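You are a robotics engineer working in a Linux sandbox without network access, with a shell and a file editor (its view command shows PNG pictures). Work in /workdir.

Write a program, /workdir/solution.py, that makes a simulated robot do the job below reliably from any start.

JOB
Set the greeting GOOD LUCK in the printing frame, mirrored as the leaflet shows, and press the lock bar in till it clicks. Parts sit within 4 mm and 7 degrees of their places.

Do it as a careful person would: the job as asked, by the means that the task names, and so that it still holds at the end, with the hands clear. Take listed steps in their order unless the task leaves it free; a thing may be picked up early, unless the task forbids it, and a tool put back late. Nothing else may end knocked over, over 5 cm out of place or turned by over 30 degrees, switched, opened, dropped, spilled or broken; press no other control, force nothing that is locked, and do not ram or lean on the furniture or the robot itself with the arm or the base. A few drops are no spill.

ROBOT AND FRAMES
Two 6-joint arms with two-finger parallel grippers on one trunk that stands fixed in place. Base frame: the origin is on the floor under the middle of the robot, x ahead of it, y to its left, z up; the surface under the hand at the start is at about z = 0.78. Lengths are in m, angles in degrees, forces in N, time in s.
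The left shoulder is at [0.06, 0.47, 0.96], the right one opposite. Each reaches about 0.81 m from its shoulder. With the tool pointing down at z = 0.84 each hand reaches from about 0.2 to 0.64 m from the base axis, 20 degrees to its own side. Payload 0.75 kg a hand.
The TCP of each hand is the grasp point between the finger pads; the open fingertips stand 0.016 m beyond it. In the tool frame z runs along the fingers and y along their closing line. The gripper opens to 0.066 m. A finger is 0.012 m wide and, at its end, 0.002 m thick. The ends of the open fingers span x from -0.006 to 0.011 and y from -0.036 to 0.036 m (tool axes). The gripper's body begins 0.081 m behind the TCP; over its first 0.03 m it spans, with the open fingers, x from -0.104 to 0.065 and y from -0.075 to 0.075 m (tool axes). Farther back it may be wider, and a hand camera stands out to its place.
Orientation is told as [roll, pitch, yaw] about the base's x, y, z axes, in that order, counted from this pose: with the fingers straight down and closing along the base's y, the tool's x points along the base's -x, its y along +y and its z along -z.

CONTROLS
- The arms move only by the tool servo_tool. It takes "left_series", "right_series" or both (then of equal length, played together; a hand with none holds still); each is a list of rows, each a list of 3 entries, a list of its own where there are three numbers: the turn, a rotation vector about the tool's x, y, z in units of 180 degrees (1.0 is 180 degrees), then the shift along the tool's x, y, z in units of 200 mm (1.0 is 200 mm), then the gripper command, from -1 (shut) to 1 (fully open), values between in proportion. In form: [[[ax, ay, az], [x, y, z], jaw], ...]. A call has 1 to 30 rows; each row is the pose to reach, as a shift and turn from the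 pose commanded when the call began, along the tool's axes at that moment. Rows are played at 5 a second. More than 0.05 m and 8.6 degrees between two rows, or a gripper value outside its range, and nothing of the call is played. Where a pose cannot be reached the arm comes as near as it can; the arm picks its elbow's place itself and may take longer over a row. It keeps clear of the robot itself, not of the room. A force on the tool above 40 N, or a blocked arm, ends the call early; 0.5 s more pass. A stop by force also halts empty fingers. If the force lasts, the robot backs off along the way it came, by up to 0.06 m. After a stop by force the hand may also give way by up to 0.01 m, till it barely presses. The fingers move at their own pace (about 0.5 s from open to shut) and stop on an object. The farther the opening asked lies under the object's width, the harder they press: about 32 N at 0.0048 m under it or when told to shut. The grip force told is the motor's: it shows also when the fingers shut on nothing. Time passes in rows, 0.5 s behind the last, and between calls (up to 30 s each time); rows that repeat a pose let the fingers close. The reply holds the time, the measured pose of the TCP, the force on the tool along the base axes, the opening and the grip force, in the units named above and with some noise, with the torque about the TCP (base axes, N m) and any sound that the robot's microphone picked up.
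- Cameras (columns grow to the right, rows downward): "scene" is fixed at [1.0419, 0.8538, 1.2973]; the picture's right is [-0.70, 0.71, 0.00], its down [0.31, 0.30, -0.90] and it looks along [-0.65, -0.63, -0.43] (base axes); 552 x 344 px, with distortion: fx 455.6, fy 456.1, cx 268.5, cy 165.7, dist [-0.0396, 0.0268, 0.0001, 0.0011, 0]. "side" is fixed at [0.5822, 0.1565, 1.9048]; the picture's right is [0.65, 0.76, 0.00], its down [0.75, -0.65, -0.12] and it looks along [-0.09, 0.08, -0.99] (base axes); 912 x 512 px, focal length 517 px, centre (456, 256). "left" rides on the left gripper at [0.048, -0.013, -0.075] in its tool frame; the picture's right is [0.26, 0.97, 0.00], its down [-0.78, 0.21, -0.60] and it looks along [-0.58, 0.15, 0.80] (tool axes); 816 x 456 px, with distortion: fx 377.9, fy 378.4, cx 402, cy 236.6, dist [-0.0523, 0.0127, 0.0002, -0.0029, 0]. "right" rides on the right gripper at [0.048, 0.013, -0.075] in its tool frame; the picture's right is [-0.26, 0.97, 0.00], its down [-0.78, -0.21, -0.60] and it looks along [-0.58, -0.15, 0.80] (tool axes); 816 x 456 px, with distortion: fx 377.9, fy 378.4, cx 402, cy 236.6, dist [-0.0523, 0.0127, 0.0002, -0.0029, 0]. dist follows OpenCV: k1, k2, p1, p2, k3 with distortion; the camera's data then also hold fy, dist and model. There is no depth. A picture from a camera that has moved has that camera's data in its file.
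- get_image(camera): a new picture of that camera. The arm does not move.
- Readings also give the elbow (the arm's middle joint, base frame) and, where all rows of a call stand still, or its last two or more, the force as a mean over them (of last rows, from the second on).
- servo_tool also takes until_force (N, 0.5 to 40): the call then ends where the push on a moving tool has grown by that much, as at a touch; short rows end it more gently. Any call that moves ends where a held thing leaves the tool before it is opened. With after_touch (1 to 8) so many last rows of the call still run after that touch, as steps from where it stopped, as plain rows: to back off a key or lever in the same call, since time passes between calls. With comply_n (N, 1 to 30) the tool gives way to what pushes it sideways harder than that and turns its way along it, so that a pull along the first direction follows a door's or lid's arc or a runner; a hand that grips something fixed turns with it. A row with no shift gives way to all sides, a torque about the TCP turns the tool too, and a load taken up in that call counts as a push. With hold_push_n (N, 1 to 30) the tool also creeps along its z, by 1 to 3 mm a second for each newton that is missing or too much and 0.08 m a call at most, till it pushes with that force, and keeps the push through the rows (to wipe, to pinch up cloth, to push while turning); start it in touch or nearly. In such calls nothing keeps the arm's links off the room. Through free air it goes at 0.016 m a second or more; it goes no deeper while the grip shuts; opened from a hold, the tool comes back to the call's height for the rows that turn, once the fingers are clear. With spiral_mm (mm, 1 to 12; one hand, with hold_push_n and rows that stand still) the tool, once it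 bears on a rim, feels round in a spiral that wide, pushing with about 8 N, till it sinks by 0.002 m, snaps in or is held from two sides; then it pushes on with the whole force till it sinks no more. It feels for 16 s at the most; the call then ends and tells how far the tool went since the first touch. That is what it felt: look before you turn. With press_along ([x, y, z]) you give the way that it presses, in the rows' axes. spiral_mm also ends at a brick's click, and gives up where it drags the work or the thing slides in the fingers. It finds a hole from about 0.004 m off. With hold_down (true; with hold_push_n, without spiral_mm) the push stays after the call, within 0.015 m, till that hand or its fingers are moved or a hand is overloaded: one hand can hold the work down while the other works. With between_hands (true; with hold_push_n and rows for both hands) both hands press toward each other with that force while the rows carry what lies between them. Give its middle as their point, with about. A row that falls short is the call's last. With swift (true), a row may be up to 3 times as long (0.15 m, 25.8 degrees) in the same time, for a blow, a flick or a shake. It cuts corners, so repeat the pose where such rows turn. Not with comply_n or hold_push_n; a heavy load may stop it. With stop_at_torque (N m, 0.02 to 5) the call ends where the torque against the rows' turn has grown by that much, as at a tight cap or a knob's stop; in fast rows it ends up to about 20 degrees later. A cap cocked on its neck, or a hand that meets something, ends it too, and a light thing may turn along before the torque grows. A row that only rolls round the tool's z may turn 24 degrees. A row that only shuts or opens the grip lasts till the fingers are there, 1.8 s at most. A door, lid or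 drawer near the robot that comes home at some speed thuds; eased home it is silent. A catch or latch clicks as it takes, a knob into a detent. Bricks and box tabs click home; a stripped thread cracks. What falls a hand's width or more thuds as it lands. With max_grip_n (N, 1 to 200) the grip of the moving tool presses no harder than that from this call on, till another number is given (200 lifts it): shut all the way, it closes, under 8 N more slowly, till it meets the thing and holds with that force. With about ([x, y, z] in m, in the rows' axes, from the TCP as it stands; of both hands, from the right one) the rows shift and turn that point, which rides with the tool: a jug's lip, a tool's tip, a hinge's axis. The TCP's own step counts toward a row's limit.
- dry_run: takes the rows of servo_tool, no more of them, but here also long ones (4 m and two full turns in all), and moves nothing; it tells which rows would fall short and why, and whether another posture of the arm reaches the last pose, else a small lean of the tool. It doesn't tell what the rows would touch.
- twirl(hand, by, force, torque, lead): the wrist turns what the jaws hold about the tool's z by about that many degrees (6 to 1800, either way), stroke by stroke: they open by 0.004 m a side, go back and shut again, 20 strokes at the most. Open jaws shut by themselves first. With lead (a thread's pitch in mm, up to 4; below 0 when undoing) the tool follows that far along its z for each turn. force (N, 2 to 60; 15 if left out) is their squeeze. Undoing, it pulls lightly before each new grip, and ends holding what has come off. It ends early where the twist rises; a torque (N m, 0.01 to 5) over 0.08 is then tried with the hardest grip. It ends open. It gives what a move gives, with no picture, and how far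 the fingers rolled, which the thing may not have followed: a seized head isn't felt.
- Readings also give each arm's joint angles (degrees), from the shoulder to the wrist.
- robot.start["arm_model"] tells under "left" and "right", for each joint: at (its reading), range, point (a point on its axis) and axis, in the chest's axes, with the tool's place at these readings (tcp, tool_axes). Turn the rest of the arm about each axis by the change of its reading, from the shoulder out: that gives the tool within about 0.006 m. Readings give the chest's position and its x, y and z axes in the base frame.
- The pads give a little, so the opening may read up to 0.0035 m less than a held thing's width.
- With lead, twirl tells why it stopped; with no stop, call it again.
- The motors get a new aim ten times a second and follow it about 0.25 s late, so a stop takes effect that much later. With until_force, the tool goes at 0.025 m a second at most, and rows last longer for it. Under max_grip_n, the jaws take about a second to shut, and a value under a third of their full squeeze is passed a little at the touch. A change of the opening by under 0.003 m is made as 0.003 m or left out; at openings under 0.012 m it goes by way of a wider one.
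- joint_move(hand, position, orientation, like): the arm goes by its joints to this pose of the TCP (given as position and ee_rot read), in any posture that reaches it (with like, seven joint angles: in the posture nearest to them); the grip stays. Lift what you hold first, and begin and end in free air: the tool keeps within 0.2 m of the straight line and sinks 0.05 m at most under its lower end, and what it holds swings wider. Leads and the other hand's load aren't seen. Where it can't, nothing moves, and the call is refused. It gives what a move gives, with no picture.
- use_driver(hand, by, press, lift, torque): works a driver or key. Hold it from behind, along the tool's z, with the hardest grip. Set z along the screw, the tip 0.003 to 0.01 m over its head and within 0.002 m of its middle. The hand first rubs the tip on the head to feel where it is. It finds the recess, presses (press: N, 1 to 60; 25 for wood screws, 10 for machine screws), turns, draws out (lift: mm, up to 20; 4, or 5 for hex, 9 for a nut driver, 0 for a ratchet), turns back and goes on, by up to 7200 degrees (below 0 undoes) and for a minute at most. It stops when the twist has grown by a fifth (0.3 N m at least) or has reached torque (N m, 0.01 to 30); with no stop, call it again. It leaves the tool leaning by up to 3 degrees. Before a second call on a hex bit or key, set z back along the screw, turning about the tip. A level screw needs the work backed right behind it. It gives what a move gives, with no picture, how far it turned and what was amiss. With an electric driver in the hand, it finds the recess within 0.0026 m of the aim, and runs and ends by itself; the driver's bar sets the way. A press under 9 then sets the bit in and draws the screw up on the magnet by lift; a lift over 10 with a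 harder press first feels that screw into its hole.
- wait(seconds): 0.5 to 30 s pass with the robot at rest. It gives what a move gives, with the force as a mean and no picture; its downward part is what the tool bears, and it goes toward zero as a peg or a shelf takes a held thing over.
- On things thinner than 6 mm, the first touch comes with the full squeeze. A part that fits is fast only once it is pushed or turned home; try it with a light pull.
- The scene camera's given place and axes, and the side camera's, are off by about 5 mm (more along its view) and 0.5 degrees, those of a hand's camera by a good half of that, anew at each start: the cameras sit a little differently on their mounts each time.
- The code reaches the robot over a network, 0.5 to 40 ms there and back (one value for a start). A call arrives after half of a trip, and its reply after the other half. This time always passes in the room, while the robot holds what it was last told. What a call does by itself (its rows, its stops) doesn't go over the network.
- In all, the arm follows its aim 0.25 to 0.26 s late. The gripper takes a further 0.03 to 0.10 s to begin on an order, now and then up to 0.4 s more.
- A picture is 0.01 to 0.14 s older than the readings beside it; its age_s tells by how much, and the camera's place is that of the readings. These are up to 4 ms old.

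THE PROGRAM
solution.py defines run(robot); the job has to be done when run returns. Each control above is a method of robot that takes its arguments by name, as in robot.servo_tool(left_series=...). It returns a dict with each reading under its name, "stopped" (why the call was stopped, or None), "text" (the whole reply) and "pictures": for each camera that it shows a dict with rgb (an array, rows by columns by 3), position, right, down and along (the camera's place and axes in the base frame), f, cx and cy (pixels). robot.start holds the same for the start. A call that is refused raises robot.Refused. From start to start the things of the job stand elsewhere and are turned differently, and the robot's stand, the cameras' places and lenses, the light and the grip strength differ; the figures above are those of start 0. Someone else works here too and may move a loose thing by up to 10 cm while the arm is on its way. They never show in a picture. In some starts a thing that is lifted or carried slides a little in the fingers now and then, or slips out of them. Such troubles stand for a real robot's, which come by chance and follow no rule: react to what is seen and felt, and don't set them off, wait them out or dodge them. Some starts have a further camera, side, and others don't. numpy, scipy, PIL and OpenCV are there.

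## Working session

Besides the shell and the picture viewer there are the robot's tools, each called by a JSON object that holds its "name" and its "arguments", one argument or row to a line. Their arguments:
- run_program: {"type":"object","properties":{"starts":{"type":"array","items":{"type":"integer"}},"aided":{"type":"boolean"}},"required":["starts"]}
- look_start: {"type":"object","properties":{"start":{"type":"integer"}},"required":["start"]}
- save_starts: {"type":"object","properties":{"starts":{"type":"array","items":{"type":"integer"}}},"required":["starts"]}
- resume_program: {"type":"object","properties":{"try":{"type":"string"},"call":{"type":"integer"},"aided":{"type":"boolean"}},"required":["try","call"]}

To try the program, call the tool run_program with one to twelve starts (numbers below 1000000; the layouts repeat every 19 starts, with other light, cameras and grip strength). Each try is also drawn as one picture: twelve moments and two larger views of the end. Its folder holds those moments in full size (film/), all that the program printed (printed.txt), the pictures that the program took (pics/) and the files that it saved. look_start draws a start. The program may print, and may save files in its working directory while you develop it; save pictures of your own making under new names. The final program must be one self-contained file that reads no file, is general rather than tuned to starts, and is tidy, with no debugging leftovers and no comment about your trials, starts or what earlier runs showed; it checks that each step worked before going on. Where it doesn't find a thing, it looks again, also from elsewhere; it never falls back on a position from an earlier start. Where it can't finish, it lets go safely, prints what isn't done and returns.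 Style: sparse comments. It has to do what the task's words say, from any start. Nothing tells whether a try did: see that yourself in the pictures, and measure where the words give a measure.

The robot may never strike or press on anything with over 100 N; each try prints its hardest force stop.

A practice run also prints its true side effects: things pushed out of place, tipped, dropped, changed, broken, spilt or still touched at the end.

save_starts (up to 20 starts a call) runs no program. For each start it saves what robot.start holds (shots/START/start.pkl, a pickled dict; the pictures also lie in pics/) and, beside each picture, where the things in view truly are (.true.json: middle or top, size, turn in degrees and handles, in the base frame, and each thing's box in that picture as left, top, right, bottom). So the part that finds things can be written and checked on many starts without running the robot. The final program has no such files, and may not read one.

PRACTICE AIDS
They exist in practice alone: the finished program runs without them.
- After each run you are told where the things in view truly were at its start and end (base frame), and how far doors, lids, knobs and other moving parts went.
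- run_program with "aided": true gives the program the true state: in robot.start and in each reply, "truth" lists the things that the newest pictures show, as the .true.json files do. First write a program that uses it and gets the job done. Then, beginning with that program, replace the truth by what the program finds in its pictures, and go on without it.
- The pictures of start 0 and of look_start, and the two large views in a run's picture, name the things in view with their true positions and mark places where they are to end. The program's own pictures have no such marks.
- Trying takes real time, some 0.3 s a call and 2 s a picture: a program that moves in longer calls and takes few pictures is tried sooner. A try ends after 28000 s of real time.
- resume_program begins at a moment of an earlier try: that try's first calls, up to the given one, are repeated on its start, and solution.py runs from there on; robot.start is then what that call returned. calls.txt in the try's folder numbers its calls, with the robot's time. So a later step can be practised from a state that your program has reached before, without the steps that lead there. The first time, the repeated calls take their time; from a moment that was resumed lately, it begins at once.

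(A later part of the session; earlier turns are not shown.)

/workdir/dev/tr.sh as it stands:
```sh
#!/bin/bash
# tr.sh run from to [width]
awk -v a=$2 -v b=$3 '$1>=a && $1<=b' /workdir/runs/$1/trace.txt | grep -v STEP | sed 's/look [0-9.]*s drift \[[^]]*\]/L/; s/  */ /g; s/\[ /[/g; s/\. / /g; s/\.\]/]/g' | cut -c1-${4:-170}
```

```bash
cd /workdir; cat src/7_shop.py src/3_arm.py
```

```text
# ---------------------------------------------------------------- keeping track

TABLE = (pose(place=(TABLE_EDGE + 0.4, 0, TABLE_HEIGHT - 0.05)), np.array([0.4, 1, 0.05]))
STAND = [(pose(place=(-0.1, 0, 0.8)), np.array([0.3, 0.7, 0.048])),
         *((pose(place=(0.06, y, 0.9)), np.array([0.1, 0.1, 0.11])) for y in (-0.47, 0.47))]
SHIFTS = grid(*[np.arange(-3, 4) * MM] * 2, np.arange(-3, 4, 1.5) * MM, [0], [0], [0])
SLIDES = grid(*[np.arange(-7, 8) * MM] * 2, [0], [0], [0], np.arange(-6, 7) * DEG)
MOVES = grid(*[np.arange(-6, 7) * MM] * 2, [-MM, 0, MM], [0], [0], np.arange(-12, 13, 3) * DEG)
SLIPS = grid(np.arange(-6, 7) * MM, [0], np.arange(-3, 8) * MM, [0], np.arange(-18, 19, 3) * DEG, [0])


class Workshop:
    """The arms, the things at rest, and the looks that keep their poses up to date."""

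    def __init__(self, robot):
        self.robot = robot
        self.arms = [Arm(robot, name) for name in ('left', 'right')]
        self.bodies = []
        self.leaflet = (pose(place=(0.5, 0.45, 0.9)), np.array([0.22, 0.29, 0.15]))
        self.active = None
        self.failed = []
        self.hints = []

    def find(self, name):
        return next((body for body in self.bodies if body.name == name), None)

    def boxes(self, *without):
        return [TABLE, *STAND, self.leaflet,
                *(box for body in self.bodies if body not in without for box in body.boxes())]

    def contents(self):
        frame = self.find('frame')
        return [body for body in self.bodies if frame and body is not frame and body.name != 'board'
                and (np.abs(origin(inverse(frame.at) @ body.at)) < [*FRAME[:2] / 2 - 3 * MM, 0.06]).all()]

    def expect_at_rest(self, body, lenience=1):
        """Sets a body flat on the board or in the frame if it nearly stands so."""
        frame, board = self.find('frame'), self.find('board')
        carrier = frame if body in self.contents() else None
        ground = frame.at if carrier else board.at @ pose(place=BOARD[2] / 2 * Z)
        local = inverse(ground) @ body.at
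        up = np.round(local[2, :3]) @ axes(local).T
        level = pose(turn(np.cross(up, Z)) @ axes(local), origin(local))
        gap = apply(level, body.hull)[:, 2].min()
        if body is board:
            body.expect(body.anchor, FIXED)
        elif abs(up[2] - 1) < 0.001 * lenience ** 2 and abs(gap) < 1.5 * MM * lenience:
            body.expect(ground @ shifted(level, -gap * Z), SLIDING if body is frame else STANDING * (1 + bool(carrier)),
                        carrier=carrier)
        else:
            body.expect(body.at, np.maximum(SEEN, SLIDING * (body is frame)), carrier=carrier)

    def level(self, views, body):
        """Sets a body flat unless the pictures speak against it."""
        share, at = support(views, body, self.bodies)[0], body.at
        self.expect_at_rest(body, 3)
        refine(views, [body], self.bodies, (4, 3, 2))
        if support(views, body, self.bodies)[0] < share - 0.1:
            body.at = at

    def seek(self, views, body, others):
        """Moves a poorly fitting body to where it clearly fits better, if there is such a place nearby."""
        share, count = support(nearest_views(views, body.centre), body, others)
        if share < 0.88 and count > 20:
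            turns = about(Z, np.arange(-3, 4) * 1.2 * MM / length(body.half)) @ axes(body.at)
            found, better = search(views, body.name, body.centre, turns, [10 * MM, 10 * MM, 0], others, doubt=SLIDING)
            if better > max(share + 0.1, 0.75):
                body.expect(found.at, SEEN)

    def park(self, arm):
        arm.drift = np.eye(4)
        arm.travel(pose(DOWN, (0.2, 0.4 * arm.side, 1.08)), self.boxes())

    def travel(self, arm, goal):
        if self.active not in (None, arm):
            self.park(self.active)
        self.active, arm.drift = arm, np.eye(4)
        self.failed.append(goal)
        arm.travel(goal, self.boxes())
        self.failed.pop()

    def photo(self, arm):
        return View(arm, self.robot.get_image(camera=arm.name)['pictures'][arm.name])

    def tour(self, stops):
        views = []
        for arm, spot, eye, roll in stops:
            hand, arm.jaw = arm.viewpoint(spot, eye, self.boxes(), roll), FULL_OPENING
            if hand is not None and (self.active is not arm or arm.route(hand, self.boxes()) is not None):
                self.travel(arm, hand)
                views.append(self.photo(arm))
        return views

    def sweep(self):
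        """Views of the whole board and of the table around it."""
        views, middle = [], self.find('board').centre
        for arm in sorted(self.arms, key=lambda arm: arm is not self.active):
            spots = [middle + [x, y * arm.side, 0.01] for x, y in (
                (0.15, 0), (0.15, 0.12), (0.15, 0.24), (0.05, 0.26), (0.05, 0.13), (0.04, 0.01),
                (-0.08, 0.01), (-0.08, 0.13), (-0.08, 0.26))]
            views += self.tour((arm, spot, spot + [-0.03, 0, 0.24], roll) for spot, roll in
                               zip(spots, (150, 110, 150, 100, 140, 80, 20, -40, -100)))
        return views

    def survey(self):
        """Calibrates both arms and their cameras on the table, and finds the things."""
        for arm in self.arms:
            if arm.command is None:
                arm.jump(arm.q - np.array([0, 14, 0, 0, 0, 0]) * DEG)
        self.park(self.arms[1])
        views = []
        for arm in self.arms:
            side = np.array([1, arm.side, 1])
            views += self.tour((arm, side * (*spot, TABLE_HEIGHT), side * eye, roll) for spot, eye, roll in (
                ((0.38, 0.15), (0.3, 0.22, 1.18), -120), ((0.4, 0), (0.36, 0.05, 1.16), -40),
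                ((0.38, -0.1), (0.22, 0.02, 1.16), 40), ((0.42, 0.12), (0.4, 0.1, 1.18), 140)))
            find_fingers(arm, [view for view in views if view.arm is arm])
        calibrate(views, match_features(views))
        board = find_board(views)
        if board is None:
            raise Trouble('the board is not to be seen')
        self.bodies = [board]
        self.note_leaflet(views)
        views += self.sweep()
        pairs = match_features(views)
        calibrate(views, pairs)
        board.anchor = shifted(board.at, (TABLE_HEIGHT + BOARD[2] / 2 - board.centre[2]) * Z)
        board.doubt[2] = 0.3 * MM
        refine(views, [board], [], (8, 5, 3, 2, 2), True, self.arms, pairs)
        board.expect(board.at, FIXED)
        self.note_leaflet(views)
        self.take_stock(views, board.centre + 0.02 * X, (0.4, 0.68))

    def note_leaflet(self, views):
        board = self.find('board')
        sheet = find_leaflet(views[:8], board) or find_leaflet(views, board)
        if sheet:
            self.leaflet = (sheet.boxes()[0][0], LEAFLET / 2 + 8 * MM)
        else:
            self.leaflet = (pose(about(Y, -LEAFLET_SLOPE), board.centre + [-0.005, 0.5, 0.13]),
                            np.array([0.18, 0.235, 0.05]))

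    def track(self, views, bodies, solids, sought=None):
        """Fits the cameras to the bodies and these to the pictures; gives those that don't show."""
        frame = self.find('frame')
        group = [frame, *self.contents()] if frame in bodies else []
        bodies = list(dict.fromkeys(group + bodies))
        for body in bodies:
            self.expect_at_rest(body)
        for view in views:
            view.at = shifted(view.at, -best_step([view], bodies, solids, SHIFTS)[:3])
        refine(views, bodies, solids, (3, 2), cameras=True)
        if group:
            slide(views, [frame, *(body for body in group[1:] if body is not sought)], solids, SLIDES)
        if sought not in (None, frame):
            sought.doubt = SOUGHT
            slide(views, [sought], solids, MOVES * [1, 1, 1, 1, 1, 20 * MM / length(sought.half)])
        refine(views, bodies, solids, (3, 2), cameras=True)
        for body in bodies:
            if body in (*group, sought) and body.name != 'block':
                self.seek(views, body, [other for other in solids if other is not body])
        hits = {body: edge_hits(nearest_views(views, body.centre) or views, body, solids) for body in bodies}
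        if group and len(hits[frame]) < 60:
            hits[frame] = np.concatenate([hits[body] for body in group])
        missing = [body for body in bodies if hits[body].sum() < max(0.55 * len(hits[body]), 8 * (body is sought))]
        for body in bodies:
            if body in missing or body.name == 'board':
                body.at = body.expected
        return missing

    def take_stock(self, views, middle, size):
        """Checks the things known in an area, forgets those that are gone and finds the others."""
        board, *inside = [body for body in self.bodies if body.name == 'board'
                          or (np.abs(body.centre - middle)[:2] < np.array(size) / 2).all()]
        gone = self.track(views, [board, *inside], self.bodies) if inside else []
        self.bodies = [body for body in self.bodies if body not in inside or not (body in gone or body.name == 'block')]
        known = self.bodies + [arm.load for arm in self.arms if arm.load]
        wanted = [name for name in ('frame', 'spacer', 'lock') if name not in [body.name for body in known]]
        find_things(views, middle, size, self.bodies, wanted, self.leaflet)
        for body in [body for body in self.bodies if body not in known]:
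            near = nearest_views(views, body.centre)
            share = polish(near, body, self.bodies)
            self.level(near, body)
            body.elastic = False
            afloat = apply(body.at, body.hull)[:, 2].min() > board.centre[2] + BOARD[2] and body not in self.contents()
            twins = [other for other in self.bodies if other.name == body.name != 'block']
            if body.name in LETTERS and (read_face(views, body, AXES, self.bodies) or (0,))[0] < 0.68:
                body.forget_letter()
            elif len(twins) > max(1, ''.join(ROWS).count(body.name)):
                min(twins, key=lambda twin: (twin.at[2, 2] > 0.7) + support(views, twin, self.bodies)[0]).forget_letter()
            if body.name == 'block' and (share < 0.66 or afloat):
                self.bodies.remove(body)
                self.hints += [body.centre] * (len(views) > 5)

    def scan(self, middle, radius, yaw=0.0):
        """Looks at an area from four sides and from above, and takes stock of it."""
        middle = np.r_[middle[:2], TABLE_HEIGHT + 0.015]
        arm = min(self.arms, key=lambda arm: length(arm.shoulder - middle))
        ways = np.insert(about(Z, yaw + np.arange(4) * np.pi / 2)[:, :, 0], 2, 0.4 * Z, 0)
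        views = self.tour((arm, middle + way * [1, 1, 0] * radius / 4, middle + 0.11 * way + (0.09 + 1.2 * radius) * Z, None)
                          for way in ways)
        if len(views) > 2:
            self.take_stock(views, middle, (2 * radius, 2 * radius))

    def look(self, arm, sought=None):
        """Corrects the poses of the hand, of the things near it and of what it holds.

        Tells whether the held thing, if any, is seen in the fingers.
        """
        view, solids = self.photo(arm), list(self.bodies)
        if arm.load:
            arm.load.at = arm.hand() @ arm.held
            solids.append(arm.load)
        near = [body for body in self.bodies if length(body.centre - origin(arm.hand())) < 0.13 + length(body.half)]
        if sought in self.track([view], near, solids, sought):
            raise Trouble(f'the {sought.name} is not where it was', sought.centre)
        arm.drift = view.at @ inverse(arm.camera(view.q))
        if sought and sought.name != 'frame':
            self.level([view], sought)
            if sought.name in LETTERS and misread(view, sought, self.bodies):
                self.bodies.remove(sought)
                raise Trouble(f'the {sought.name} was misread', sought.centre)
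        return not arm.load or self.check_hold(arm, view)

    def check_hold(self, arm, view):
        hand, load, fits = arm.hand(), arm.load, []
        firm = HELD * [1, 1, 1, 1, 0.08 if load.name == 'lock' else 1, 1]  # the rounded knob shows its roll poorly
        for doubt, handicap in ((firm, 0), (SLIPPED, 0.1)):
            load.expect(hand @ arm.held, doubt, axes(hand))
            if handicap:
                load.at = nudged(load.at, best_step([view], [load], self.bodies, SLIPS, axes(hand)))
            refine([view], [load], self.bodies, (5, 3, 2, 2))
            fits.append((support([view], load, self.bodies)[0] - handicap, load.at))
        share, load.at = max(fits, key=lambda fit: fit[0])
        seen = share > (0.62 if load.name in LETTERS else 0.5)
        if seen:
            arm.held = inverse(hand) @ load.at
        return seen

# ---------------------------------------------------------------- arms

UPPER_ARM, BEND, FOREARM, WRIST = np.hypot(0.05955, 0.3), np.arctan2(0.05955, 0.3), 0.3, 0.1998
JOINT_LOW = np.array([-110, -70, 24, -100, 14, -168]) * DEG
JOINT_HIGH = np.array([110, 62, 150, 100, 116, 168]) * DEG
FINGERTIPS = pose(place=(2.85 * MM, 0, 16.2 * MM))
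FULL_OPENING, JAW_PLAY, HOVER = 66 * MM, 8 * MM, 32 * MM
# Hand frame: the tool's axes, between the fingertips. Rows: z, back x, front x, inner y, outer y.
FINGER = np.array([[0, -4.85, 4.85, 0, 2.6], [-37, -18.6, 12.1, 3.84, 19.15],
                   [-55, -25, 16, 5.7, 25.5], [-80, -30, 22, 8, 29]]) * MM
HAND_BALLS = np.array(
    [[x, y, -107, 15] for x in (-12, 8) for y in range(-64, 65, 16)]
    + [[x, y, z, 14] for x, z in ((-91, -129), (-79, -135), (-67, -141)) for y in (-14, 0, 14)]
    + [[-45, 0, -140, 20], [51, -8, -93, 16], [51, 8, -93, 16]]
    + [[0, 0, z, 38] for z in range(-140, -216, -25)]) * MM


def finger_section(z):
    return [np.interp(-z, -FINGER[:, 0], FINGER[:, k]) for k in range(1, 5)]


def finger_points():
    points = []
    for z in -np.r_[0:32:4, 32:81:8] * MM:
        back, front, inner, outer = finger_section(z)
        front += 10 * MM * (-78 * MM < z < -58 * MM)
        points += [[x, outer, z] for x in np.linspace(back, front, 3 if z > -6 * MM else 5)]
        points += [[back, inner, z], [front, inner, z]]
    return np.array(points)


FINGER_POINTS = finger_points()


def hand_balls(opening):
    points = np.vstack([FINGER_POINTS, FINGER_POINTS * [1, -1, 1], HAND_BALLS[:, :3]])
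    radii = np.r_[np.zeros(2 * len(FINGER_POINTS)), HAND_BALLS[:, 3]]
    sides = np.repeat([0.5, -0.5, 0], [len(FINGER_POINTS)] * 2 + [len(HAND_BALLS)])
    return points + np.multiply.outer(opening, np.outer(sides, Y)), radii


def read_pose(position, angles):
    return pose(Rotation.from_euler('xyz', angles, degrees=True).as_matrix() @ DOWN, position)


def gravity_load(q):
    """What the arm's weight asks of each joint, in arbitrary units."""
    upper, fore = q[..., 1] + BEND, q[..., 1] + q[..., 2]
    c, s, c4, s4 = np.cos(fore), np.sin(fore), np.cos(q[..., 3]), np.sin(q[..., 3])
    c5, s5 = np.cos(q[..., 4]), np.sin(q[..., 4])
    tool = s * c5 + c * c4 * s5
    elbow = s + 0.4 * tool
    return np.stack([0 * s, np.sin(upper) + 0.5 * elbow, elbow, -s * s4 * s5,
                     c * s5 + s * c4 * c5, 0 * s], -1)


class Arm:
    """Kinematics, their calibration, and moves that make up for sag and friction."""

    # Joint offsets, the camera's mount, and the give of the joints under load.
    SPREAD = np.r_[np.array([1.5, 1.5, 2, 2, 2, 4]) * DEG, [3 * MM] * 3, [0.4 * DEG] * 3,
                   np.array([0.01, 0.7, 0.7, 0.5, 0.5, 0.01]) * DEG]
    SAG = np.array([0, 0.98, 0.5, 0.35, 0.22, 0]) * DEG
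    DRAG = np.array([0.15, 0.24, 0.33, 0.1, 0.17, 0.17]) * DEG
    GIVE_PER_TORQUE = np.array([0.18, 0.18, 0.22, 0.45, 0.45, 0.45]) * DEG
    DRAG_PER_LOAD = np.array([0, 0.48, 0.08, 0.08, 0, 0]) * DEG

    def __init__(self, robot, name):
        self.robot, self.name = robot, name
        start = robot.start
        self.side = 1 if name == 'left' else -1
        self.shoulder = np.round(np.add(start['chest position'],
                                        start['arm_model'][name]['point'][1]), 3)
        self.heard_click = False
        self.read(start)
        picture = start['pictures'][name]
        u, _, v = np.linalg.svd(np.array([picture[k] for k in ('right', 'down', 'along')]).T)
        self.mount = inverse(self.forward(self.q)) @ pose(u @ v, picture['position'])
        self.camera_in_hand = inverse(FINGERTIPS) @ self.mount
        self.calibration = np.zeros(len(self.SPREAD))
        self.drift = np.eye(4)
        self.command, self.way = None, np.zeros(6)
        self.jaw = FULL_OPENING
        self.load = self.held = None

    def read(self, reply):
        """Takes the joint angles from their own readings and from the tool's together."""
        self.reply, self.opening = reply, reply[self.name + '_width']
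        self.heard_click |= any(sound in str(reply.get('heard')) for sound in ('snap', 'click'))
        q = np.delete(reply[self.name + '_joint angles'], 2) * DEG * [-self.side, 1, 1, -self.side, 1, -self.side]
        tool = read_pose(reply[self.name + '_position'], reply[self.name + '_ee_rot'])
        weights = np.repeat([0.03 * DEG / (0.07 * MM), 0.6], 3)
        slopes = step_between(self.forward(q), self.forward(q + 1e-5 * np.eye(6))) / 1e-5 * weights
        self.q = q + np.linalg.solve(slopes @ slopes.T + np.eye(6),
                                     slopes @ (step_between(self.forward(q), tool) * weights))

    def elbow(self, q):
        return self.shoulder + UPPER_ARM * (about(Z, q[..., 0]) @ about(Y, q[..., 1] + BEND))[..., 2]

    def forward(self, q):
        fore = about(Z, q[..., 0]) @ about(Y, q[..., 1] + q[..., 2])
        tool = fore @ about(Z, q[..., 3]) @ about(Y, q[..., 4]) @ about(Z, q[..., 5])
        return pose(tool, self.elbow(q) + FOREARM * fore[..., 2] + WRIST * tool[..., 2])

    def backward(self, tool):
        wrist = origin(tool) - WRIST * tool[..., :3, 2] - self.shoulder
        bend = np.arccos(np.clip((dot(wrist, wrist) - UPPER_ARM ** 2 - FOREARM ** 2)
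                                 / (2 * UPPER_ARM * FOREARM), -1, 1))
        lean = (np.arctan2(length(wrist[..., :2]), wrist[..., 2])
                - np.arctan2(FOREARM * np.sin(bend), UPPER_ARM + FOREARM * np.cos(bend)))
        swing = np.arctan2(wrist[..., 1], wrist[..., 0])
        rest = transposed(about(Z, swing) @ about(Y, lean + bend)) @ axes(tool)
        return np.stack([swing, lean - BEND, bend + BEND,
                         np.arctan2(rest[..., 1, 2], rest[..., 0, 2]),
                         np.arccos(np.clip(rest[..., 2, 2], -1, 1)),
                         np.arctan2(rest[..., 2, 1], -rest[..., 2, 0])], -1)

    def camera(self, q, calibration=None):
        c = self.calibration if calibration is None else calibration
        true = q + c[..., :6] + c[..., 12:] * gravity_load(q)
        return self.forward(true) @ nudged(self.mount, c[..., 6:12])

    def hand(self, q=None):
        return self.drift @ self.camera(self.q if q is None else q) @ inverse(self.camera_in_hand)

    def joints(self, hand):
        c = self.calibration
        tool = self.camera_in_hand @ inverse(nudged(self.mount, c[6:12]))
        q = self.backward(inverse(self.drift) @ hand @ tool) - c[:6]
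        return q - c[12:] * gravity_load(q)

    @staticmethod
    def leeway(q):
        return np.minimum(q - JOINT_LOW, JOINT_HIGH - q).min(-1)

    def cargo(self):
        """Points of what the hand holds, in the hand's frame."""
        return apply(self.held, self.load.hull) if self.load else np.zeros((0, 3))

    def room(self, hands, opening, boxes, cargo=np.zeros((0, 3))):
        """The gap between the boxes and the hand, its forearm and what it holds."""
        points, radii = hand_balls(opening)
        if len(cargo):
            points, radii = np.vstack([points, cargo]), np.r_[radii, np.zeros(len(cargo))]
        elbow = self.elbow(self.joints(hands))[:, None]
        wrist = apply(hands, -Z[None] * (WRIST + FINGERTIPS[2, 3]))
        forearm = wrist + np.linspace(0, 1, 9)[:, None] * (elbow - wrist)
        return np.minimum(clearance(apply(hands, points), radii, boxes),
                          clearance(forearm, 0.04, boxes))

    def aim(self, q, way):
        """The command that brings the joints to q when they move the given ways."""
        load = gravity_load(q)
        return q - self.SAG * load + way * (self.DRAG + self.DRAG_PER_LOAD * np.abs(load))

    def jump(self, q):
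        """An absolute move; it also tells what the motors are commanded to."""
        command = self.aim(q, np.zeros(6))
        tool = self.forward(command)
        angles = Rotation.from_matrix(axes(tool) @ DOWN).as_euler('xyz', degrees=True)
        self.read(self.robot.joint_move(hand=self.name, position=origin(tool).tolist(),
                                        orientation=angles.tolist()))
        self.command, self.way = command, np.zeros(6)

    def send(self, commands):
        path = [self.command]
        for command in commands:
            step = step_between(self.forward(path[-1]), self.forward(command))
            count = 1 + int(max(length(step[:3]) / (40 * MM), length(step[3:]) / (7.6 * DEG)))
            path += list(np.linspace(path[-1], command, count + 1)[1:])
        for first in range(1, len(path), 30):
            batch = np.array(path[first:first + 30])
            steps = inverse(self.forward(self.command)) @ self.forward(batch)
            rows = [[(rotvec(axes(step)) / np.pi).tolist(), (origin(step) / 0.2).tolist(),
                     float(np.clip(2 * self.jaw / FULL_OPENING - 1, -1, 1))] for step in steps]
            self.read(self.robot.servo_tool(**{self.name + '_series': rows}))
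            self.command, stop = batch[-1], self.reply['stopped']
            if stop or 'out of reach' in self.reply['text']:
                self.command = self.aim(self.q, np.zeros(6))
                raise Trouble(f"the {self.name} arm was stopped: {stop or 'out of reach'}",
                              origin(self.hand()) if stop else None)

    def follow(self, path):
        last, commands = self.q, []
        for q in path:
            moves = np.abs(q - last) > 0.04 * DEG
            last, self.way = np.where(moves, q, last), np.where(moves, np.sign(q - last), self.way)
            commands.append(self.aim(q, self.way))
        self.send(commands + commands[-1:])

    def line(self, *goals, pace=6 * MM):
        """Straight moves that slow down toward their ends."""
        hands = [self.hand()]
        for goal in goals:
            step = step_between(hands[-1], goal)
            rows = max(length(step[:3]) / pace, length(step[3:]) / (3 * DEG), 0.01)
            left = np.r_[np.arange(0.7, rows, 1)[::-1], [0.2] * int(rows > 0.3), 0] / rows
            hands += list(nudged(hands[-1], (1 - left[:, None]) * step))
        self.follow(self.joints(np.array(hands[1:])))

    def settle(self, goal, within=1.3 * MM, tries=3):
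        for _ in range(tries):
            self.line(goal)
            if length(step_between(self.hand(), goal) * [1, 1, 0.5, 0.02, 0.02, 0.02]) < within:
                break

    def rise(self, height):
        self.line(shifted(self.hand(), height * Z), pace=10 * MM)

    def push(self, q, force):
        """Bears with about that force on what the hand touches at q."""
        torques = (origin(self.forward(q + 1e-5 * np.eye(6))) - origin(self.forward(q))) / 1e-5 @ force
        self.send([self.aim(q, np.tanh(torques)) + self.GIVE_PER_TORQUE * torques] * 2)

    def route(self, goal, boxes):
        """Joint angles from here to the goal, as low and straight as the boxes allow; None if blocked."""
        here, q = self.hand(), self.joints(goal)
        share = np.linspace(0, 1, 41)[:, None]
        ramp = np.minimum(1, 5 * np.minimum(share, 1 - share))
        turning = self.hand(self.q + share * (q - self.q))
        straight = pose(axes(turning), origin(here) + share * (origin(goal) - origin(here)))
        best = (-np.inf, None)
        for detour in sorted(grid([0, -.04, -.08, -.14], [0, -.06, -.13], [0, .02, .04, .07, .12, .2]), key=length):
            for base in (straight, turning):
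                hands = shifted(base, ramp * detour)
                path = self.joints(hands)
                if (self.leeway(path).min() < min(self.leeway(self.q), 0) - 5 * DEG
                        or np.abs(np.diff(path, axis=0)).max() > 25 * DEG):
                    continue
                gap = self.room(hands, max(self.jaw, self.opening), boxes, self.cargo())
                margin = (gap - (min(gap[0], gap[-1], 12 * MM) - MM) * (1 - ramp[:, 0])
                          - 12 * MM * ramp[:, 0]).min()
                if margin >= 0:
                    return path
                best = max(best, (gap.min(), path), key=lambda found: found[0])
        return best[1] if best[0] > min(0, self.room(here[None], self.opening, boxes, self.cargo())[0]) - MM else None

    def travel(self, goal, boxes):
        path = self.route(goal, boxes)
        if path is None:
            raise Trouble(f'the {self.name} hand has no free way')
        tools = self.forward(path)
        steps = step_between(tools[:-1], tools[1:])
        pace = 24 * MM if self.load else 30 * MM
        effort = np.r_[0, np.cumsum(np.maximum(length(steps[:, :3]) / pace,
                                               length(steps[:, 3:]) / (6.4 * DEG)) + 1e-6)]
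        ease = [0.15, 0.6] if effort[-1] > 1.5 else []
        inner = np.linspace(0.6 * bool(ease), effort[-1] - 0.6 * bool(ease), int(effort[-1]) + 2)
        marks = np.r_[inner, effort[-1] - np.array(ease[:1]), effort[-1]]
        self.follow(np.array([np.interp(marks, effort, joint) for joint in path.T]).T)
        if length(origin(self.hand()) - origin(goal)) > 8 * MM:
            raise Trouble(f'the {self.name} arm fell short')

    def grip(self, opening):
        self.jaw = opening
        self.send([self.command])

    def release(self, play):
        self.grip(min(self.opening + play + 1.5 * MM, FULL_OPENING))
        self.rise(HOVER)
        self.grip(FULL_OPENING)

    def viewpoint(self, spot, eye, boxes, roll):
        """A hand pose that shows the spot beside the fingers, from near the eye."""
        distance = length(eye - spot)
        slopes = grid(*[np.arange(-1.2, 1.3, 0.15)] * 2)
        toward = unit(np.c_[slopes, np.ones(len(slopes))])
        toward = toward[np.argsort(-toward @ (eye - spot))[:120]]
        level = turn(unit(np.cross(Z, toward)) * np.arccos(toward[:, 2:])) @ DOWN
        turns = level[:, None] @ about(Z, np.arange(0, 360, 15) * DEG) @ about(X, -6 * DEG)
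        cameras = pose(turns, (spot + distance * toward)[:, None]).reshape(-1, 4, 4)
        hands = cameras @ inverse(self.camera_in_hand)
        q = self.joints(hands)
        cost = (length(origin(cameras) - eye) / distance * 5 + 0.3 * np.abs(q - self.q)[:, :5].sum(1)
                + (2 * hands[:, 2, 2] if roll is None else 0.5 * np.abs(q[:, 5] - roll * DEG * self.side)))
        order = [k for k in np.argsort(cost) if self.leeway(q[k]) > 4 * DEG]
        for first in range(0, len(order), 60):
            batch = hands[order[first:first + 60]]
            free = self.room(batch, FULL_OPENING, boxes) > 20 * MM
            if free.any():
                return batch[free.argmax()]
        return None
```

```bash
cd /workdir/dev; ./tr.sh 019_start73 108 128 260
```

```text
 108 234 L | G [-0.4 -0 0.1 0.1 0 -0.1] s0.99/76 | slot [-0.9 -0.4 0.1 0 0.1 -0.1]
 108 234 plan 0.8s O right axis 1 lean 8 -> 8 [485.8 -71.5 799.4] -> [313.4 -42 799.4] stage
 111 245 L | O [-0 0 0 -0 -0 -0] s0.05/93
 111 245 TROUBLE the O is not where it was
 111 245 RECOVER [[485.8 -71.5 799.4]]
 112 248 line 35 [-0.5 0.6 -0.8 -0 0.2 0.5] F [1 2 -4]
 124 287 TROUBLE the right arm fell short
 124 287 RECOVER []
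 125 288 line 0 [0.8 -1.1 -1.8 -0.1 0 -0.1] F [2 2 2]
 126 288 plan 0.9s O right axis 1 lean 8 -> 8 [485.8 -71.5 799.4] -> [313.4 -42 799.4] stage
 128 293 L | O [0 0 0 -0 -0 -0] s0.05/93
 128 293 TROUBLE the O is not where it was
 128 293 RECOVER [[485.8 -71.5 799.4]]
```

```bash
cd /workdir/dev; cat t28.py; export OMP_NUM_THREADS=1; python3 t28.py 019_start73 121 122 123 124 125; sed -n 110,130p ../runs/019_start73/calls.txt | cut -c1-260
```

```text
import lk,sol as S,numpy as np,sys
np.set_printoptions(precision=2,suppress=True,linewidth=200)
log,notes,looks,base=lk.load(sys.argv[1]);D=np.degrees
for t in notes:
    if t['n'] in map(int,sys.argv[2:]):
        print(t['n'],t['hand'],'q0',D(t['q0']),'\n want',D(t['path'][-1]-t['q0']),'got',D(t['q']-t['q0']),'\n cmd0',D(t['cmd0']-t['q0']),'cmd',D(t['cmd']-t['q0']),'way',t['way0'],t['way'])
        r=log[t['n']-base][2];print(' ',r[t['hand']+'_force'],r[t['hand']+'_torque'],len(t['path']))
for n in looks:
    if int(sys.argv[2])-3<=n<=int(sys.argv[-1])+4:
        print(n,[(t['name'][:9],t['centre'],t['yaw']) for t in log[n-base][2]['truth'] if t['name'] in('printing frame','letter l block','letter u block')])
122 right q0 [  53.76   49.12   32.82  -30.88   94.13 -112.78] 
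 want [ -8.72   1.57  -0.13  40.13  12.59 146.31] got [ -8.77   1.47   0.18  40.18  12.49 146.21] 
 cmd0 [ 0.11 -2.49  0.46 -0.35 -0.33 -0.03] cmd [ -8.87  -0.63  -0.19  40.29  12.46 146.48] way [ 1. -1.  1. -1. -1. -1.] [-1. -1.  1.  1. -1.  1.]
  [2.6, 1.8, -1.7] [0.03, -0.18, -0.03] 27
124 right q0 [ 44.99  50.59  33.     9.29 106.61  33.43] 
 want [ -3.3    0.3   -0.68 -20.59  -0.4  -97.24] got [ -3.42   0.8    0.11 -20.49  -0.89 -97.4 ] 
 cmd0 [-0.1  -2.1  -0.37  0.12 -0.03  0.27] cmd [ -3.45  -0.14  -0.74 -20.77  -0.53 -97.41] way [-1. -1.  1.  1. -1.  1.] [-1.  1.  1. -1. -1. -1.]
  [6.8, 6.2, 2.1] [-0.01, 0.16, 0.0] 18
125 right q0 [ 41.57  51.39  33.12 -11.2  105.72 -63.97] 
 want [ 0. -0.  0.  0. -0.  0.] got [-0.11  0.01  0.34 -0.07 -0.28 -0.01] 
 cmd0 [-0.03 -0.94 -0.85 -0.29  0.36 -0.01] cmd [-0.15 -0.43 -0.06 -0.18 -0.13 -0.17] way [-1.  1.  1. -1. -1. -1.] [-1.  1.  1. -1. -1. -1.]
  [2.5, 2.2, 1.6] [-0.08, -0.03, -0.02] 1
128 [('printing ', [0.454, 0.054, 0.797], -68.0), ('letter l ', [0.297, 0.289, 0.801], -37.0), ('letter u ', [0.537, 0.251, 0.793], 60.0)]
110 245.3 s servo_tool
111 245.3 s get_image
112 247.8 s servo_tool
113 248.6 s joint_move
114 255.1 s servo_tool
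115 255.2 s get_image
116 261.9 s servo_tool
117 265.7 s servo_tool
118 265.7 s get_image
119 272.5 s servo_tool
120 275.6 s servo_tool
121 275.7 s get_image
122 282.0 s servo_tool
123 282.1 s get_image
124 286.6 s servo_tool
125 287.6 s servo_tool
126 288.3 s joint_move
127 293.2 s servo_tool
128 293.2 s get_image
129 296.2 s servo_tool
130 297.0 s joint_move
```

```bash
cd /workdir; cat src/1_geom.py src/2_shapes.py src/6_plan.py
```

```text
"""Set GOOD LUCK, mirrored, in the printing frame and lock it.

Lengths are in metres and angles in radians. Poses are 4 x 4 matrices, often stacked.
"""
import copy
import itertools

import cv2
import numpy as np
from scipy.linalg import block_diag
from scipy.spatial.transform import Rotation

MM = 1e-3
DEG = np.pi / 180
X, Y, Z = AXES = np.eye(3)
DOWN = np.diag([-1.0, 1.0, -1.0])
TABLE_HEIGHT, TABLE_EDGE = 0.78, 0.18


class Trouble(Exception):
    """A step did not work; the job goes on after a new look at the place."""

    def __init__(self, message, place=None):
        super().__init__(message)
        self.place = place


# ---------------------------------------------------------------- geometry

def turn(vector):
    vector = np.asarray(vector, float)
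    return Rotation.from_rotvec(vector.reshape(-1, 3)).as_matrix().reshape(vector.shape + (3,))


def about(axis, angle):
    return turn(np.multiply.outer(angle, axis))


def rotvec(matrix):
    return Rotation.from_matrix(matrix.reshape(-1, 3, 3)).as_rotvec().reshape(matrix.shape[:-1])


def transposed(matrix):
    return np.swapaxes(matrix, -1, -2)


def length(vector):
    return np.linalg.norm(vector, axis=-1)


def unit(vector):
    return vector / np.maximum(length(vector), 1e-12)[..., None]


def dot(a, b):
    return (a * b).sum(-1)


def grid(*ranges):
    return np.stack(np.meshgrid(*ranges, indexing='ij'), -1).reshape(-1, len(ranges))


def pose(rotation=AXES, place=(0, 0, 0)):
    rotation, place = np.asarray(rotation, float), np.asarray(place, float)
    result = np.zeros(np.broadcast_shapes(rotation.shape[:-2], place.shape[:-1]) + (4, 4))
    result[..., :3, :3], result[..., :3, 3], result[..., 3, 3] = rotation, place, 1
    return result


def origin(at):
    return at[..., :3, 3]


def axes(at):
    return at[..., :3, :3]


def heading(at):
    return np.arctan2(at[1, 0], at[0, 0])


def inverse(at):
    back = transposed(axes(at))
    return pose(back, -dot(back, origin(at)[..., None, :]))


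def apply(at, points):
    return points @ transposed(axes(at)) + origin(at)[..., None, :]


def shifted(at, shift):
    return pose(axes(at), origin(at) + shift)


def nudged(at, step):
    """Shift by step[:3] and turn in place by step[3:], along the base axes."""
    return pose(turn(step[..., 3:6]) @ axes(at), origin(at) + step[..., :3])


def step_between(start, end):
    return np.concatenate([origin(end) - origin(start),
                           rotvec(axes(end) @ transposed(axes(start)))], -1)


def box_distance(points, at, half):
    """The points' coordinates come first, as in (3, n)."""
    local = np.abs(np.float32(axes(at).T) @ points - np.float32(origin(at) @ axes(at))[:, None])
    local -= np.float32(half)[:, None]
    return np.sqrt((np.maximum(local, 0) ** 2).sum(0)) + np.minimum(local.max(0), 0)


def clearance(points, radii, boxes, far=0.022):
    """The smallest gap between each set of balls and the boxes, up to far."""
    gap, radii = np.full(len(points), far), np.broadcast_to(radii, points.shape[1])
    for first in range(0, len(radii), 50):
        part, sizes = np.ascontiguousarray(points[:, first:first + 50].T, np.float32), radii[first:first + 50, None]
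        low, high = part.min(1) - sizes.max(), part.max(1) + sizes.max()
        for at, half in boxes:
            centre, reach = at[:3, 3:], np.abs(axes(at)) @ half[:, None] + gap
            near = np.flatnonzero(((low < centre + reach) & (high > centre - reach)).all(0))
            if len(near):
                distance = box_distance(part[..., near].reshape(3, -1), at, half).reshape(-1, len(near))
                gap[near] = np.minimum(gap[near], (distance - sizes).min(0))
    return gap

# ---------------------------------------------------------------- shapes

# The frame's x runs along its rows and its y toward the red stripe; z = 0 is its floor.
ROWS = ('GOOD', 'LUCK')
BOARD = np.array([220, 500, 9]) * MM
LEAFLET, LEAFLET_SLOPE = np.array([304, 420, 1]) * MM, 60 * DEG
FRAME = np.array([115.4, 110, 15.8]) * MM
POCKET = np.array([91.7, 86.3, 11]) * MM
STRIPE, STRIPE_PLACE = np.array([80.2, 6]) * MM, np.array([0, 49.05, 11.3]) * MM
SPACER = np.array([90.1, 15.8, 15.8]) * MM
LOCK = np.array([90, 17.8, 11]) * MM
KNOB = np.array([27.4, 11, 10.8]) * MM
BLOCK_DEPTH, BLOCK_HEIGHT, RELIEF, STROKE = 25.35 * MM, 21 * MM, 2.3 * MM, 4.2


def arc(x, y, a, b, start, end):
    angles = np.linspace(start, end, 25) * DEG
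    return list(zip(x + a * np.cos(angles), y + b * np.sin(angles)))


# Each block's width and the middle lines of its mirrored letter, in mm.
LETTERS = {
    'C': (21.8, [arc(0, 0, 7.1, 8.9, -137, 137)]),
    'D': (21.5, [[(7, -11), (7, 11)], [(7, 8.9)] + arc(0.7, 0, 7.6, 8.9, 90, 270) + [(7, -8.9)]]),
    'G': (22.4, [arc(0, 0, 7.45, 8.9, -183, 130), [(-9.4, -0.6), (-0.4, -0.6)]]),
    'K': (25, [[(8.75, -11), (8.75, 11)], [(8.75, -3), (-8.6, 9.3)], [(1.6, 1), (-8.6, -9.7)]]),
    'L': (19.45, [[(5.95, -11), (5.95, 11)], [(5.95, -8.9), (-8, -8.9)]]),
    'O': (22.95, [arc(0, 0, 7.65, 8.9, 0, 375)]),
    'P': (20.4, [[(6.5, -11), (6.5, 11)], [(6.5, 8.9)] + arc(0.5, 3.6, 6.9, 5.3, 90, 270) + [(6.5, -1.7)]]),
    'Q': (24, [arc(0.2, 0, 8.1, 8.9, 0, 375), [(-0.4, -2.6), (-8.4, -8.7)]]),
    'T': (21, [[(-8.8, 8.9), (8.8, 8.9)], [(0, 8.9), (0, -11)]]),
    'U': (24, [[(-8.2, 11)] + arc(0, -1, 8.2, 7.9, 180, 360) + [(8.2, 11)]]),
}


def draw_letter(letter):
    """The letter at 10 px a millimetre; columns run along x and rows along y."""
    image = np.zeros((280, 280), np.uint8)
    for line in LETTERS[letter][1]:
        line = np.array(line, float)
        across = unit(np.gradient(line, axis=0))[:, ::-1] * [-1, 1] * STROKE / 2
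        for k in range(len(line) - 1):
            quad = np.vstack([line[k:k + 2] + across[k:k + 2], (line[k:k + 2] - across[k:k + 2])[::-1]])
            cv2.fillConvexPoly(image, np.round(quad * 10 + 139.5).astype(np.int32), 1)
    return image


class Shape:
    """Solid boxes, and points on edges that a camera can find.

    An edge point has a place, a direction, and a normal and a span for both faces that meet there.
    A ridge shows when one of these faces does; any other edge needs both.
    """

    def __init__(self, size):
        self.half = np.array(size) / 2
        self.solids, self.rows = [], []

    def line(self, start, end, normals=(Z, Z), spans=(0 * Z, 0 * Z), ridge=True, spacing=4 * MM):
        count = max(3, int(length(end - start) / spacing))
        for share in (np.arange(count) + 1) / (count + 1):
            self.rows.append(np.r_[start + share * (end - start), unit(end - start),
                                   np.ravel(normals), np.ravel(spans), ridge])

    def box(self, centre, size, solid=True, spacing=3.5 * MM):
        half = np.diag(size) / 2
        if solid:
            self.solids.append((np.array(centre, float), np.array(size) / 2))
        for k, a, b in itertools.product(range(3), (-1, 1), (-1, 1)):
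            first, second = a * half[k - 1], b * half[k - 2]
            middle = centre + first + second
            self.line(middle - half[k], middle + half[k], (unit(first), unit(second)),
                      (-2 * second, -2 * first), spacing=spacing)
        return self

    def done(self):
        rows = np.array(self.rows)
        self.points, self.directions, self.ridges = rows[:, :3], rows[:, 3:6], rows[:, 18] > 0
        self.normals, self.spans = rows[:, 6:12].reshape(-1, 2, 3), rows[:, 12:18].reshape(-1, 2, 3)
        self.hull = np.vstack([centre + half * grid(*[np.linspace(-1, 1, 2 + int(h / (8 * MM))) for h in half])
                               for centre, half in self.solids])
        return self


def outline(width, depth, centre):
    corners = centre + np.array([[-1, -1, 0], [1, -1, 0], [1, 1, 0], [-1, 1, 0]]) * [width, depth, 0] / 2
    return zip(corners, np.roll(corners, -1, 0))


def frame_shape():
    shape, wall = Shape(FRAME), (FRAME - POCKET) / 2
    shape.box(Z * (POCKET[2] - FRAME[2] / 2), FRAME, solid=False, spacing=4.5 * MM)
    shape.solids.append((-Z * wall[2], np.r_[FRAME[:2] / 2, wall[2]]))
    for start, end in outline(*POCKET[:2], 0 * Z):
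        out, up = unit(start + end), Z * POCKET[2]
        shape.line(start + up, end + up, (Z, -out), (out * wall, -up))
        shape.line(start, end, (Z, -out), (-out * POCKET, up), ridge=False)
        shape.solids.append((out * (POCKET + wall) / 2 + up / 2,
                             np.where(out != 0, wall, np.r_[FRAME[:2], POCKET[2]]) / 2))
    for start, end in outline(*STRIPE, STRIPE_PLACE):
        shape.line(start, end)
    return shape.done()


def lock_shape():
    shape = Shape(LOCK).box(0 * Z, LOCK).box(Z * (LOCK[2] + KNOB[2]) / 2, KNOB)
    for side in (-1, 1):
        rivet = np.c_[arc(30 * side, 0, 3, 3, 0, 360)[::3], np.full(9, 5.7)] * MM
        for start, end in zip(rivet, rivet[1:]):
            shape.rows.append(np.r_[(start + end) / 2, unit(end - start), Z, Z, np.zeros(6), True])
    return shape.done()


def block_shape(letter):
    size = np.array([LETTERS[letter][0] * MM, BLOCK_DEPTH, BLOCK_HEIGHT])
    shape = Shape(size).box(0 * Z, size)
    contours, _ = cv2.findContours(draw_letter(letter), cv2.RETR_LIST, cv2.CHAIN_APPROX_NONE)
    for contour in contours:
        points = np.c_[(contour[:, 0] - 139.5) / 10 * MM, np.full(len(contour), BLOCK_HEIGHT / 2)]
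        for k in range(0, len(points), 20):
            before, here, after = points[k - 7], points[k], points[(k + 7) % len(points)]
            if unit(here - before) @ unit(after - here) > 0.9:
                along = unit(after - before)
                out = np.cross(Z, along)
                shape.rows.append(np.r_[here + Z * RELIEF, along, Z, -out, np.zeros(6), False])
                shape.rows.append(np.r_[here, along, Z, out, np.zeros(6), False])
    return shape.done()


def leaflet_shape():
    """The sheet, from its lower right corner; x runs up its slope."""
    shape = Shape(LEAFLET)
    shape.solids.append((LEAFLET / 2, LEAFLET / 2))
    for start, end in outline(*LEAFLET[:2], LEAFLET / 2):
        shape.line(start, end, spacing=8 * MM)
    return shape.done()


def plain_shape(size, spacing=3.5 * MM):
    return Shape(size).box(0 * Z, size, spacing=spacing).done()


SHAPES = {'board': plain_shape(BOARD, 8 * MM), 'frame': frame_shape(), 'spacer': plain_shape(SPACER),
          'leaflet': leaflet_shape(), 'lock': lock_shape(), 'block': plain_shape([22.7 * MM] * 3),
          **{letter: block_shape(letter) for letter in LETTERS}}

# How far a pose may be off: shift and turn.
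FIXED = np.repeat([0.05 * MM, 0.02 * DEG], 3)
SEEN = np.repeat([0.7 * MM, 1.5 * DEG], 3)
LOOSE = np.repeat([4 * MM, 10 * DEG], 3)
SOUGHT = np.r_[4 * MM, 4 * MM, MM, 3 * DEG, 3 * DEG, 10 * DEG]
STANDING = np.r_[0.7 * MM, 0.7 * MM, 0.2 * MM, 0.2 * DEG, 0.2 * DEG, 1.5 * DEG]
SLIDING = np.r_[3 * MM, 3 * MM, 0.2 * MM, 0.1 * DEG, 0.1 * DEG, 4 * DEG]
HELD = np.r_[MM, 0.4 * MM, MM, 0.7 * DEG, 1.5 * DEG, 0.7 * DEG]
SLIPPED = np.r_[4 * MM, 0.4 * MM, 4 * MM, 1.5 * DEG, 10 * DEG, DEG]


class Body:
    """A thing with its pose. A 'block' is one whose letter is not known yet."""

    def __init__(self, name, at, doubt=LOOSE):
        self.name, self.shape, self.stretch = name, SHAPES.get(name), np.ones(3)
        self.elastic = name == 'block'
        self.expect(at, doubt)

    def expect(self, at, doubt, along=AXES, carrier=None):
        self.at, self.doubt, self.doubt_axes, self.carrier = at, doubt, along, carrier
        self.anchor = inverse(carrier.at) @ at if carrier else at

    @property
    def expected(self):
        return self.carrier.at @ self.anchor if self.carrier else self.anchor

    def relabel(self, turned):
        """The same box in the same place, with other axes."""
        self.stretch = self.stretch @ np.abs(turned)
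        self.expect(self.at @ pose(turned), self.doubt)

    def forget_letter(self):
        self.name, self.shape, self.stretch = 'block', SHAPES['block'], self.half / SHAPES['block'].half

    @property
    def centre(self):
        return origin(self.at)

    @property
    def half(self):
        return self.shape.half * self.stretch

    @property
    def hull(self):
        return self.shape.hull * self.stretch

    def boxes(self, at=None):
        at = self.at if at is None else at
        return [(at @ pose(place=centre), half * self.stretch) for centre, half in self.shape.solids]


# ---------------------------------------------------------------- planning

PUSH = 1.2 * MM
DIP = 5 * DEG
MOVE_COST = 3.0
HALF_TURN = pose(about(Z, np.pi))


def pack():
    """The parts in the leaflet's order, each with its place in the frame."""
    slots, top = [], POCKET[1] / 2
    for row in (ROWS[0], ['spacer'], ROWS[1], ['lock']):
        right = POCKET[0] / 2
        for name in row:
            half = SHAPES[name].half
            slots.append((name, np.array([(right - half[0]) * (len(row) > 1), top - half[1], half[2]])))
            right -= 2 * half[0]
        top -= 2 * half[1]
    return slots


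SLOTS = pack()
SPACER_SLOT = len(ROWS[0])
PARTS = {name for name, _ in SLOTS}


def slot_poses(slot):
    name, place = SLOTS[slot]
    return pose(place=place) @ np.array([np.eye(4), HALF_TURN][:1 + (name in ('O', 'spacer', 'lock'))])


def grasps(body):
    """Hand poses in the body's frame, and for each the opening to come with."""
    if body.name == 'frame':
        holds = [(axis, side * axis * (FRAME + POCKET) / 4 + along * np.cross(Z, axis) + 4 * MM * Z,
                  axis @ (FRAME - POCKET) / 2) for axis in (X, Y) for side in (-1, 1) for along in (-0.025, 0, 0.025)]
    elif body.name == 'lock':
        holds = [(X, np.array([0, aside, 8.8]) * MM, KNOB[0]) for aside in (0, -3, 3)]
        holds += [(Y, 9 * MM * Z, KNOB[1]), (Z, KNOB[2] / 2 * Z, LOCK[2] + KNOB[2])]
    elif body.name == 'spacer':
        holds = [(Y, 0 * Z, SPACER[1]), (Z, 0 * Z, SPACER[2])]
    else:
        holds = [(axis, (4 if body.name in ROWS[1] else 2.5) * MM * Z, 2 * body.half @ axis) for axis in (X, Y)]
        holds.append((Z, RELIEF / 2 * Z, BLOCK_HEIGHT + RELIEF))
    hands, openings = [], []
    for (axis, point, width), side in itertools.product(holds, (-1, 1)):
        across = np.roll(axis, 1)
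        level = np.c_[across, side * axis, np.cross(across, side * axis)]
        turned = pose(about(axis, np.arange(0, 360, 7.5) * DEG) @ level, point)
        if body.name == 'lock' and axis is X:
            turned = shifted(turned, 3 * MM * np.abs(turned[:, 1, 2:3]) * Z)
        points, radii = hand_balls(width + JAW_PLAY)
        turned = turned[clearance(apply(turned, points), radii, body.boxes(np.eye(4))) > 1.2 * MM]
        hands.append(turned)
        openings += [width + JAW_PLAY] * len(turned)
    return np.concatenate(hands), np.array(openings)


def makeshift_grasps(body):
    """The usual grasps with less play and, for a block, those across its corners."""
    hands, openings = grasps(body)
    skews = np.array([-30, -15, 15, 30, 45] if body.name in (*LETTERS, 'block') else []) * DEG
    skewed = (pose(about(body.at[2, :3], skews))[:, None] @ hands[np.abs(hands[:, :3, 1] @ body.at[2, :3]) < 0.7])
    skewed = skewed.reshape(-1, 4, 4)
    return (np.concatenate([hands, skewed]),
            np.r_[openings - JAW_PLAY / 2, 2 * np.abs(skewed[:, :3, 1]) @ body.half + JAW_PLAY])


def above(hands, height):
    """Where hands come from to reach these poses without sweeping their pads sideways."""
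    closing = hands[..., :3, 1]
    return shifted(hands, height * unit(Z - closing * closing[..., 2:]))


def effort(arm, hands, openings, boxes):
    """What it costs to bring the hand down to these poses; infinite where it can't be done."""
    shape = hands.shape[:-2]
    hands, openings = hands.reshape(-1, 4, 4), np.broadcast_to(openings, shape).ravel()
    cost, lean = np.full(len(hands), np.inf), np.arccos(np.clip(-hands[:, 2, 2], -1, 1))
    some = np.flatnonzero(lean < 56 * DEG)
    tall = [(at, half) for at, half in boxes if at[2, 3] + np.abs(at[2, :3]) @ half > TABLE_HEIGHT + 0.1]
    if len(some):
        leeway = np.minimum(*(arm.leeway(arm.joints(above(hands[some], up))) for up in (0, HOVER)))
        some, leeway = some[leeway > 2 * DEG], leeway[leeway > 2 * DEG]
        for first in range(0, len(some), 1000):
            batch = some[first:first + 1000]
            gap = np.minimum(arm.room(hands[batch], openings[batch], boxes),
                             arm.room(above(hands[batch], HOVER), FULL_OPENING, tall) - 2 * MM)
            camera_low = np.minimum(hands[batch, 2, 0], 0)
            cost[batch] = np.where(gap > 1.2 * MM, (lean[batch] / (45 * DEG)) ** 2 + 2 * camera_low ** 2
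                                   + 2 * np.exp(-gap / (2.5 * MM))
                                   + 1.5 * np.exp(-leeway[first:first + 1000] / (7 * DEG)), np.inf)
    return cost.reshape(shape)


def free_poses(body, board, boxes, rests):
    """Poses in which the body could stand on the board, clear of the boxes."""
    reach = BOARD[:2] / 2 - 30 * MM
    places = apply(board.at, grid(np.linspace(-reach[0], reach[0], 17), np.linspace(-reach[1], reach[1], 45),
                                  [BOARD[2] / 2]))
    score = clearance(places[:, None] + 8 * MM * Z, 0, boxes, 55 * MM) - 0.02 * length(places - board.centre)
    spots = []
    while len(spots) < 16 and score.max() > 18 * MM:
        spots.append(places[score.argmax()])
        score[length(places - spots[-1]) < 50 * MM] = 0
    turns = (about(Z, np.arange(0, 360, 22.5) * DEG)[:, None] @ rests).reshape(-1, 3, 3)
    lift = -(turns[:, 2] @ body.hull.T).min(1)
    poses = pose(turns, np.reshape(spots, (-1, 1, 3)) + lift[:, None] * Z).reshape(-1, 4, 4)
    hulls = apply(poses, body.hull)
    inside = (np.abs(apply(inverse(board.at), hulls))[..., :2] < BOARD[:2] / 2 - 8 * MM).all((1, 2))
    return poses[inside & (clearance(hulls, 0, boxes) > 10 * MM)]


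def first_move(costs, goals):
    """The first of the cheapest pick-and-place moves that lead from pose 0 to a goal.

    The costs are by arm, pose and grasp; the goals follow pose 0.
    Gives the cost of all the moves, and the first one's arm, grasp and end pose.
    """
    rest = np.where(np.arange(1, costs.shape[1]) <= goals, 0, np.inf)
    for _ in range(3):
        carry = (costs[:, 1:] + rest[:, None]).min(1) + MOVE_COST
        rest = np.minimum(rest, (costs[:, 1:] + carry[:, None]).min((0, 2)))
    totals = costs[:, 0] + carry
    arm, grasp = np.unravel_index(totals.argmin(), totals.shape)
    return totals.min(), arm, grasp, 1 + (costs[arm, 1:, grasp] + rest).argmin()
```

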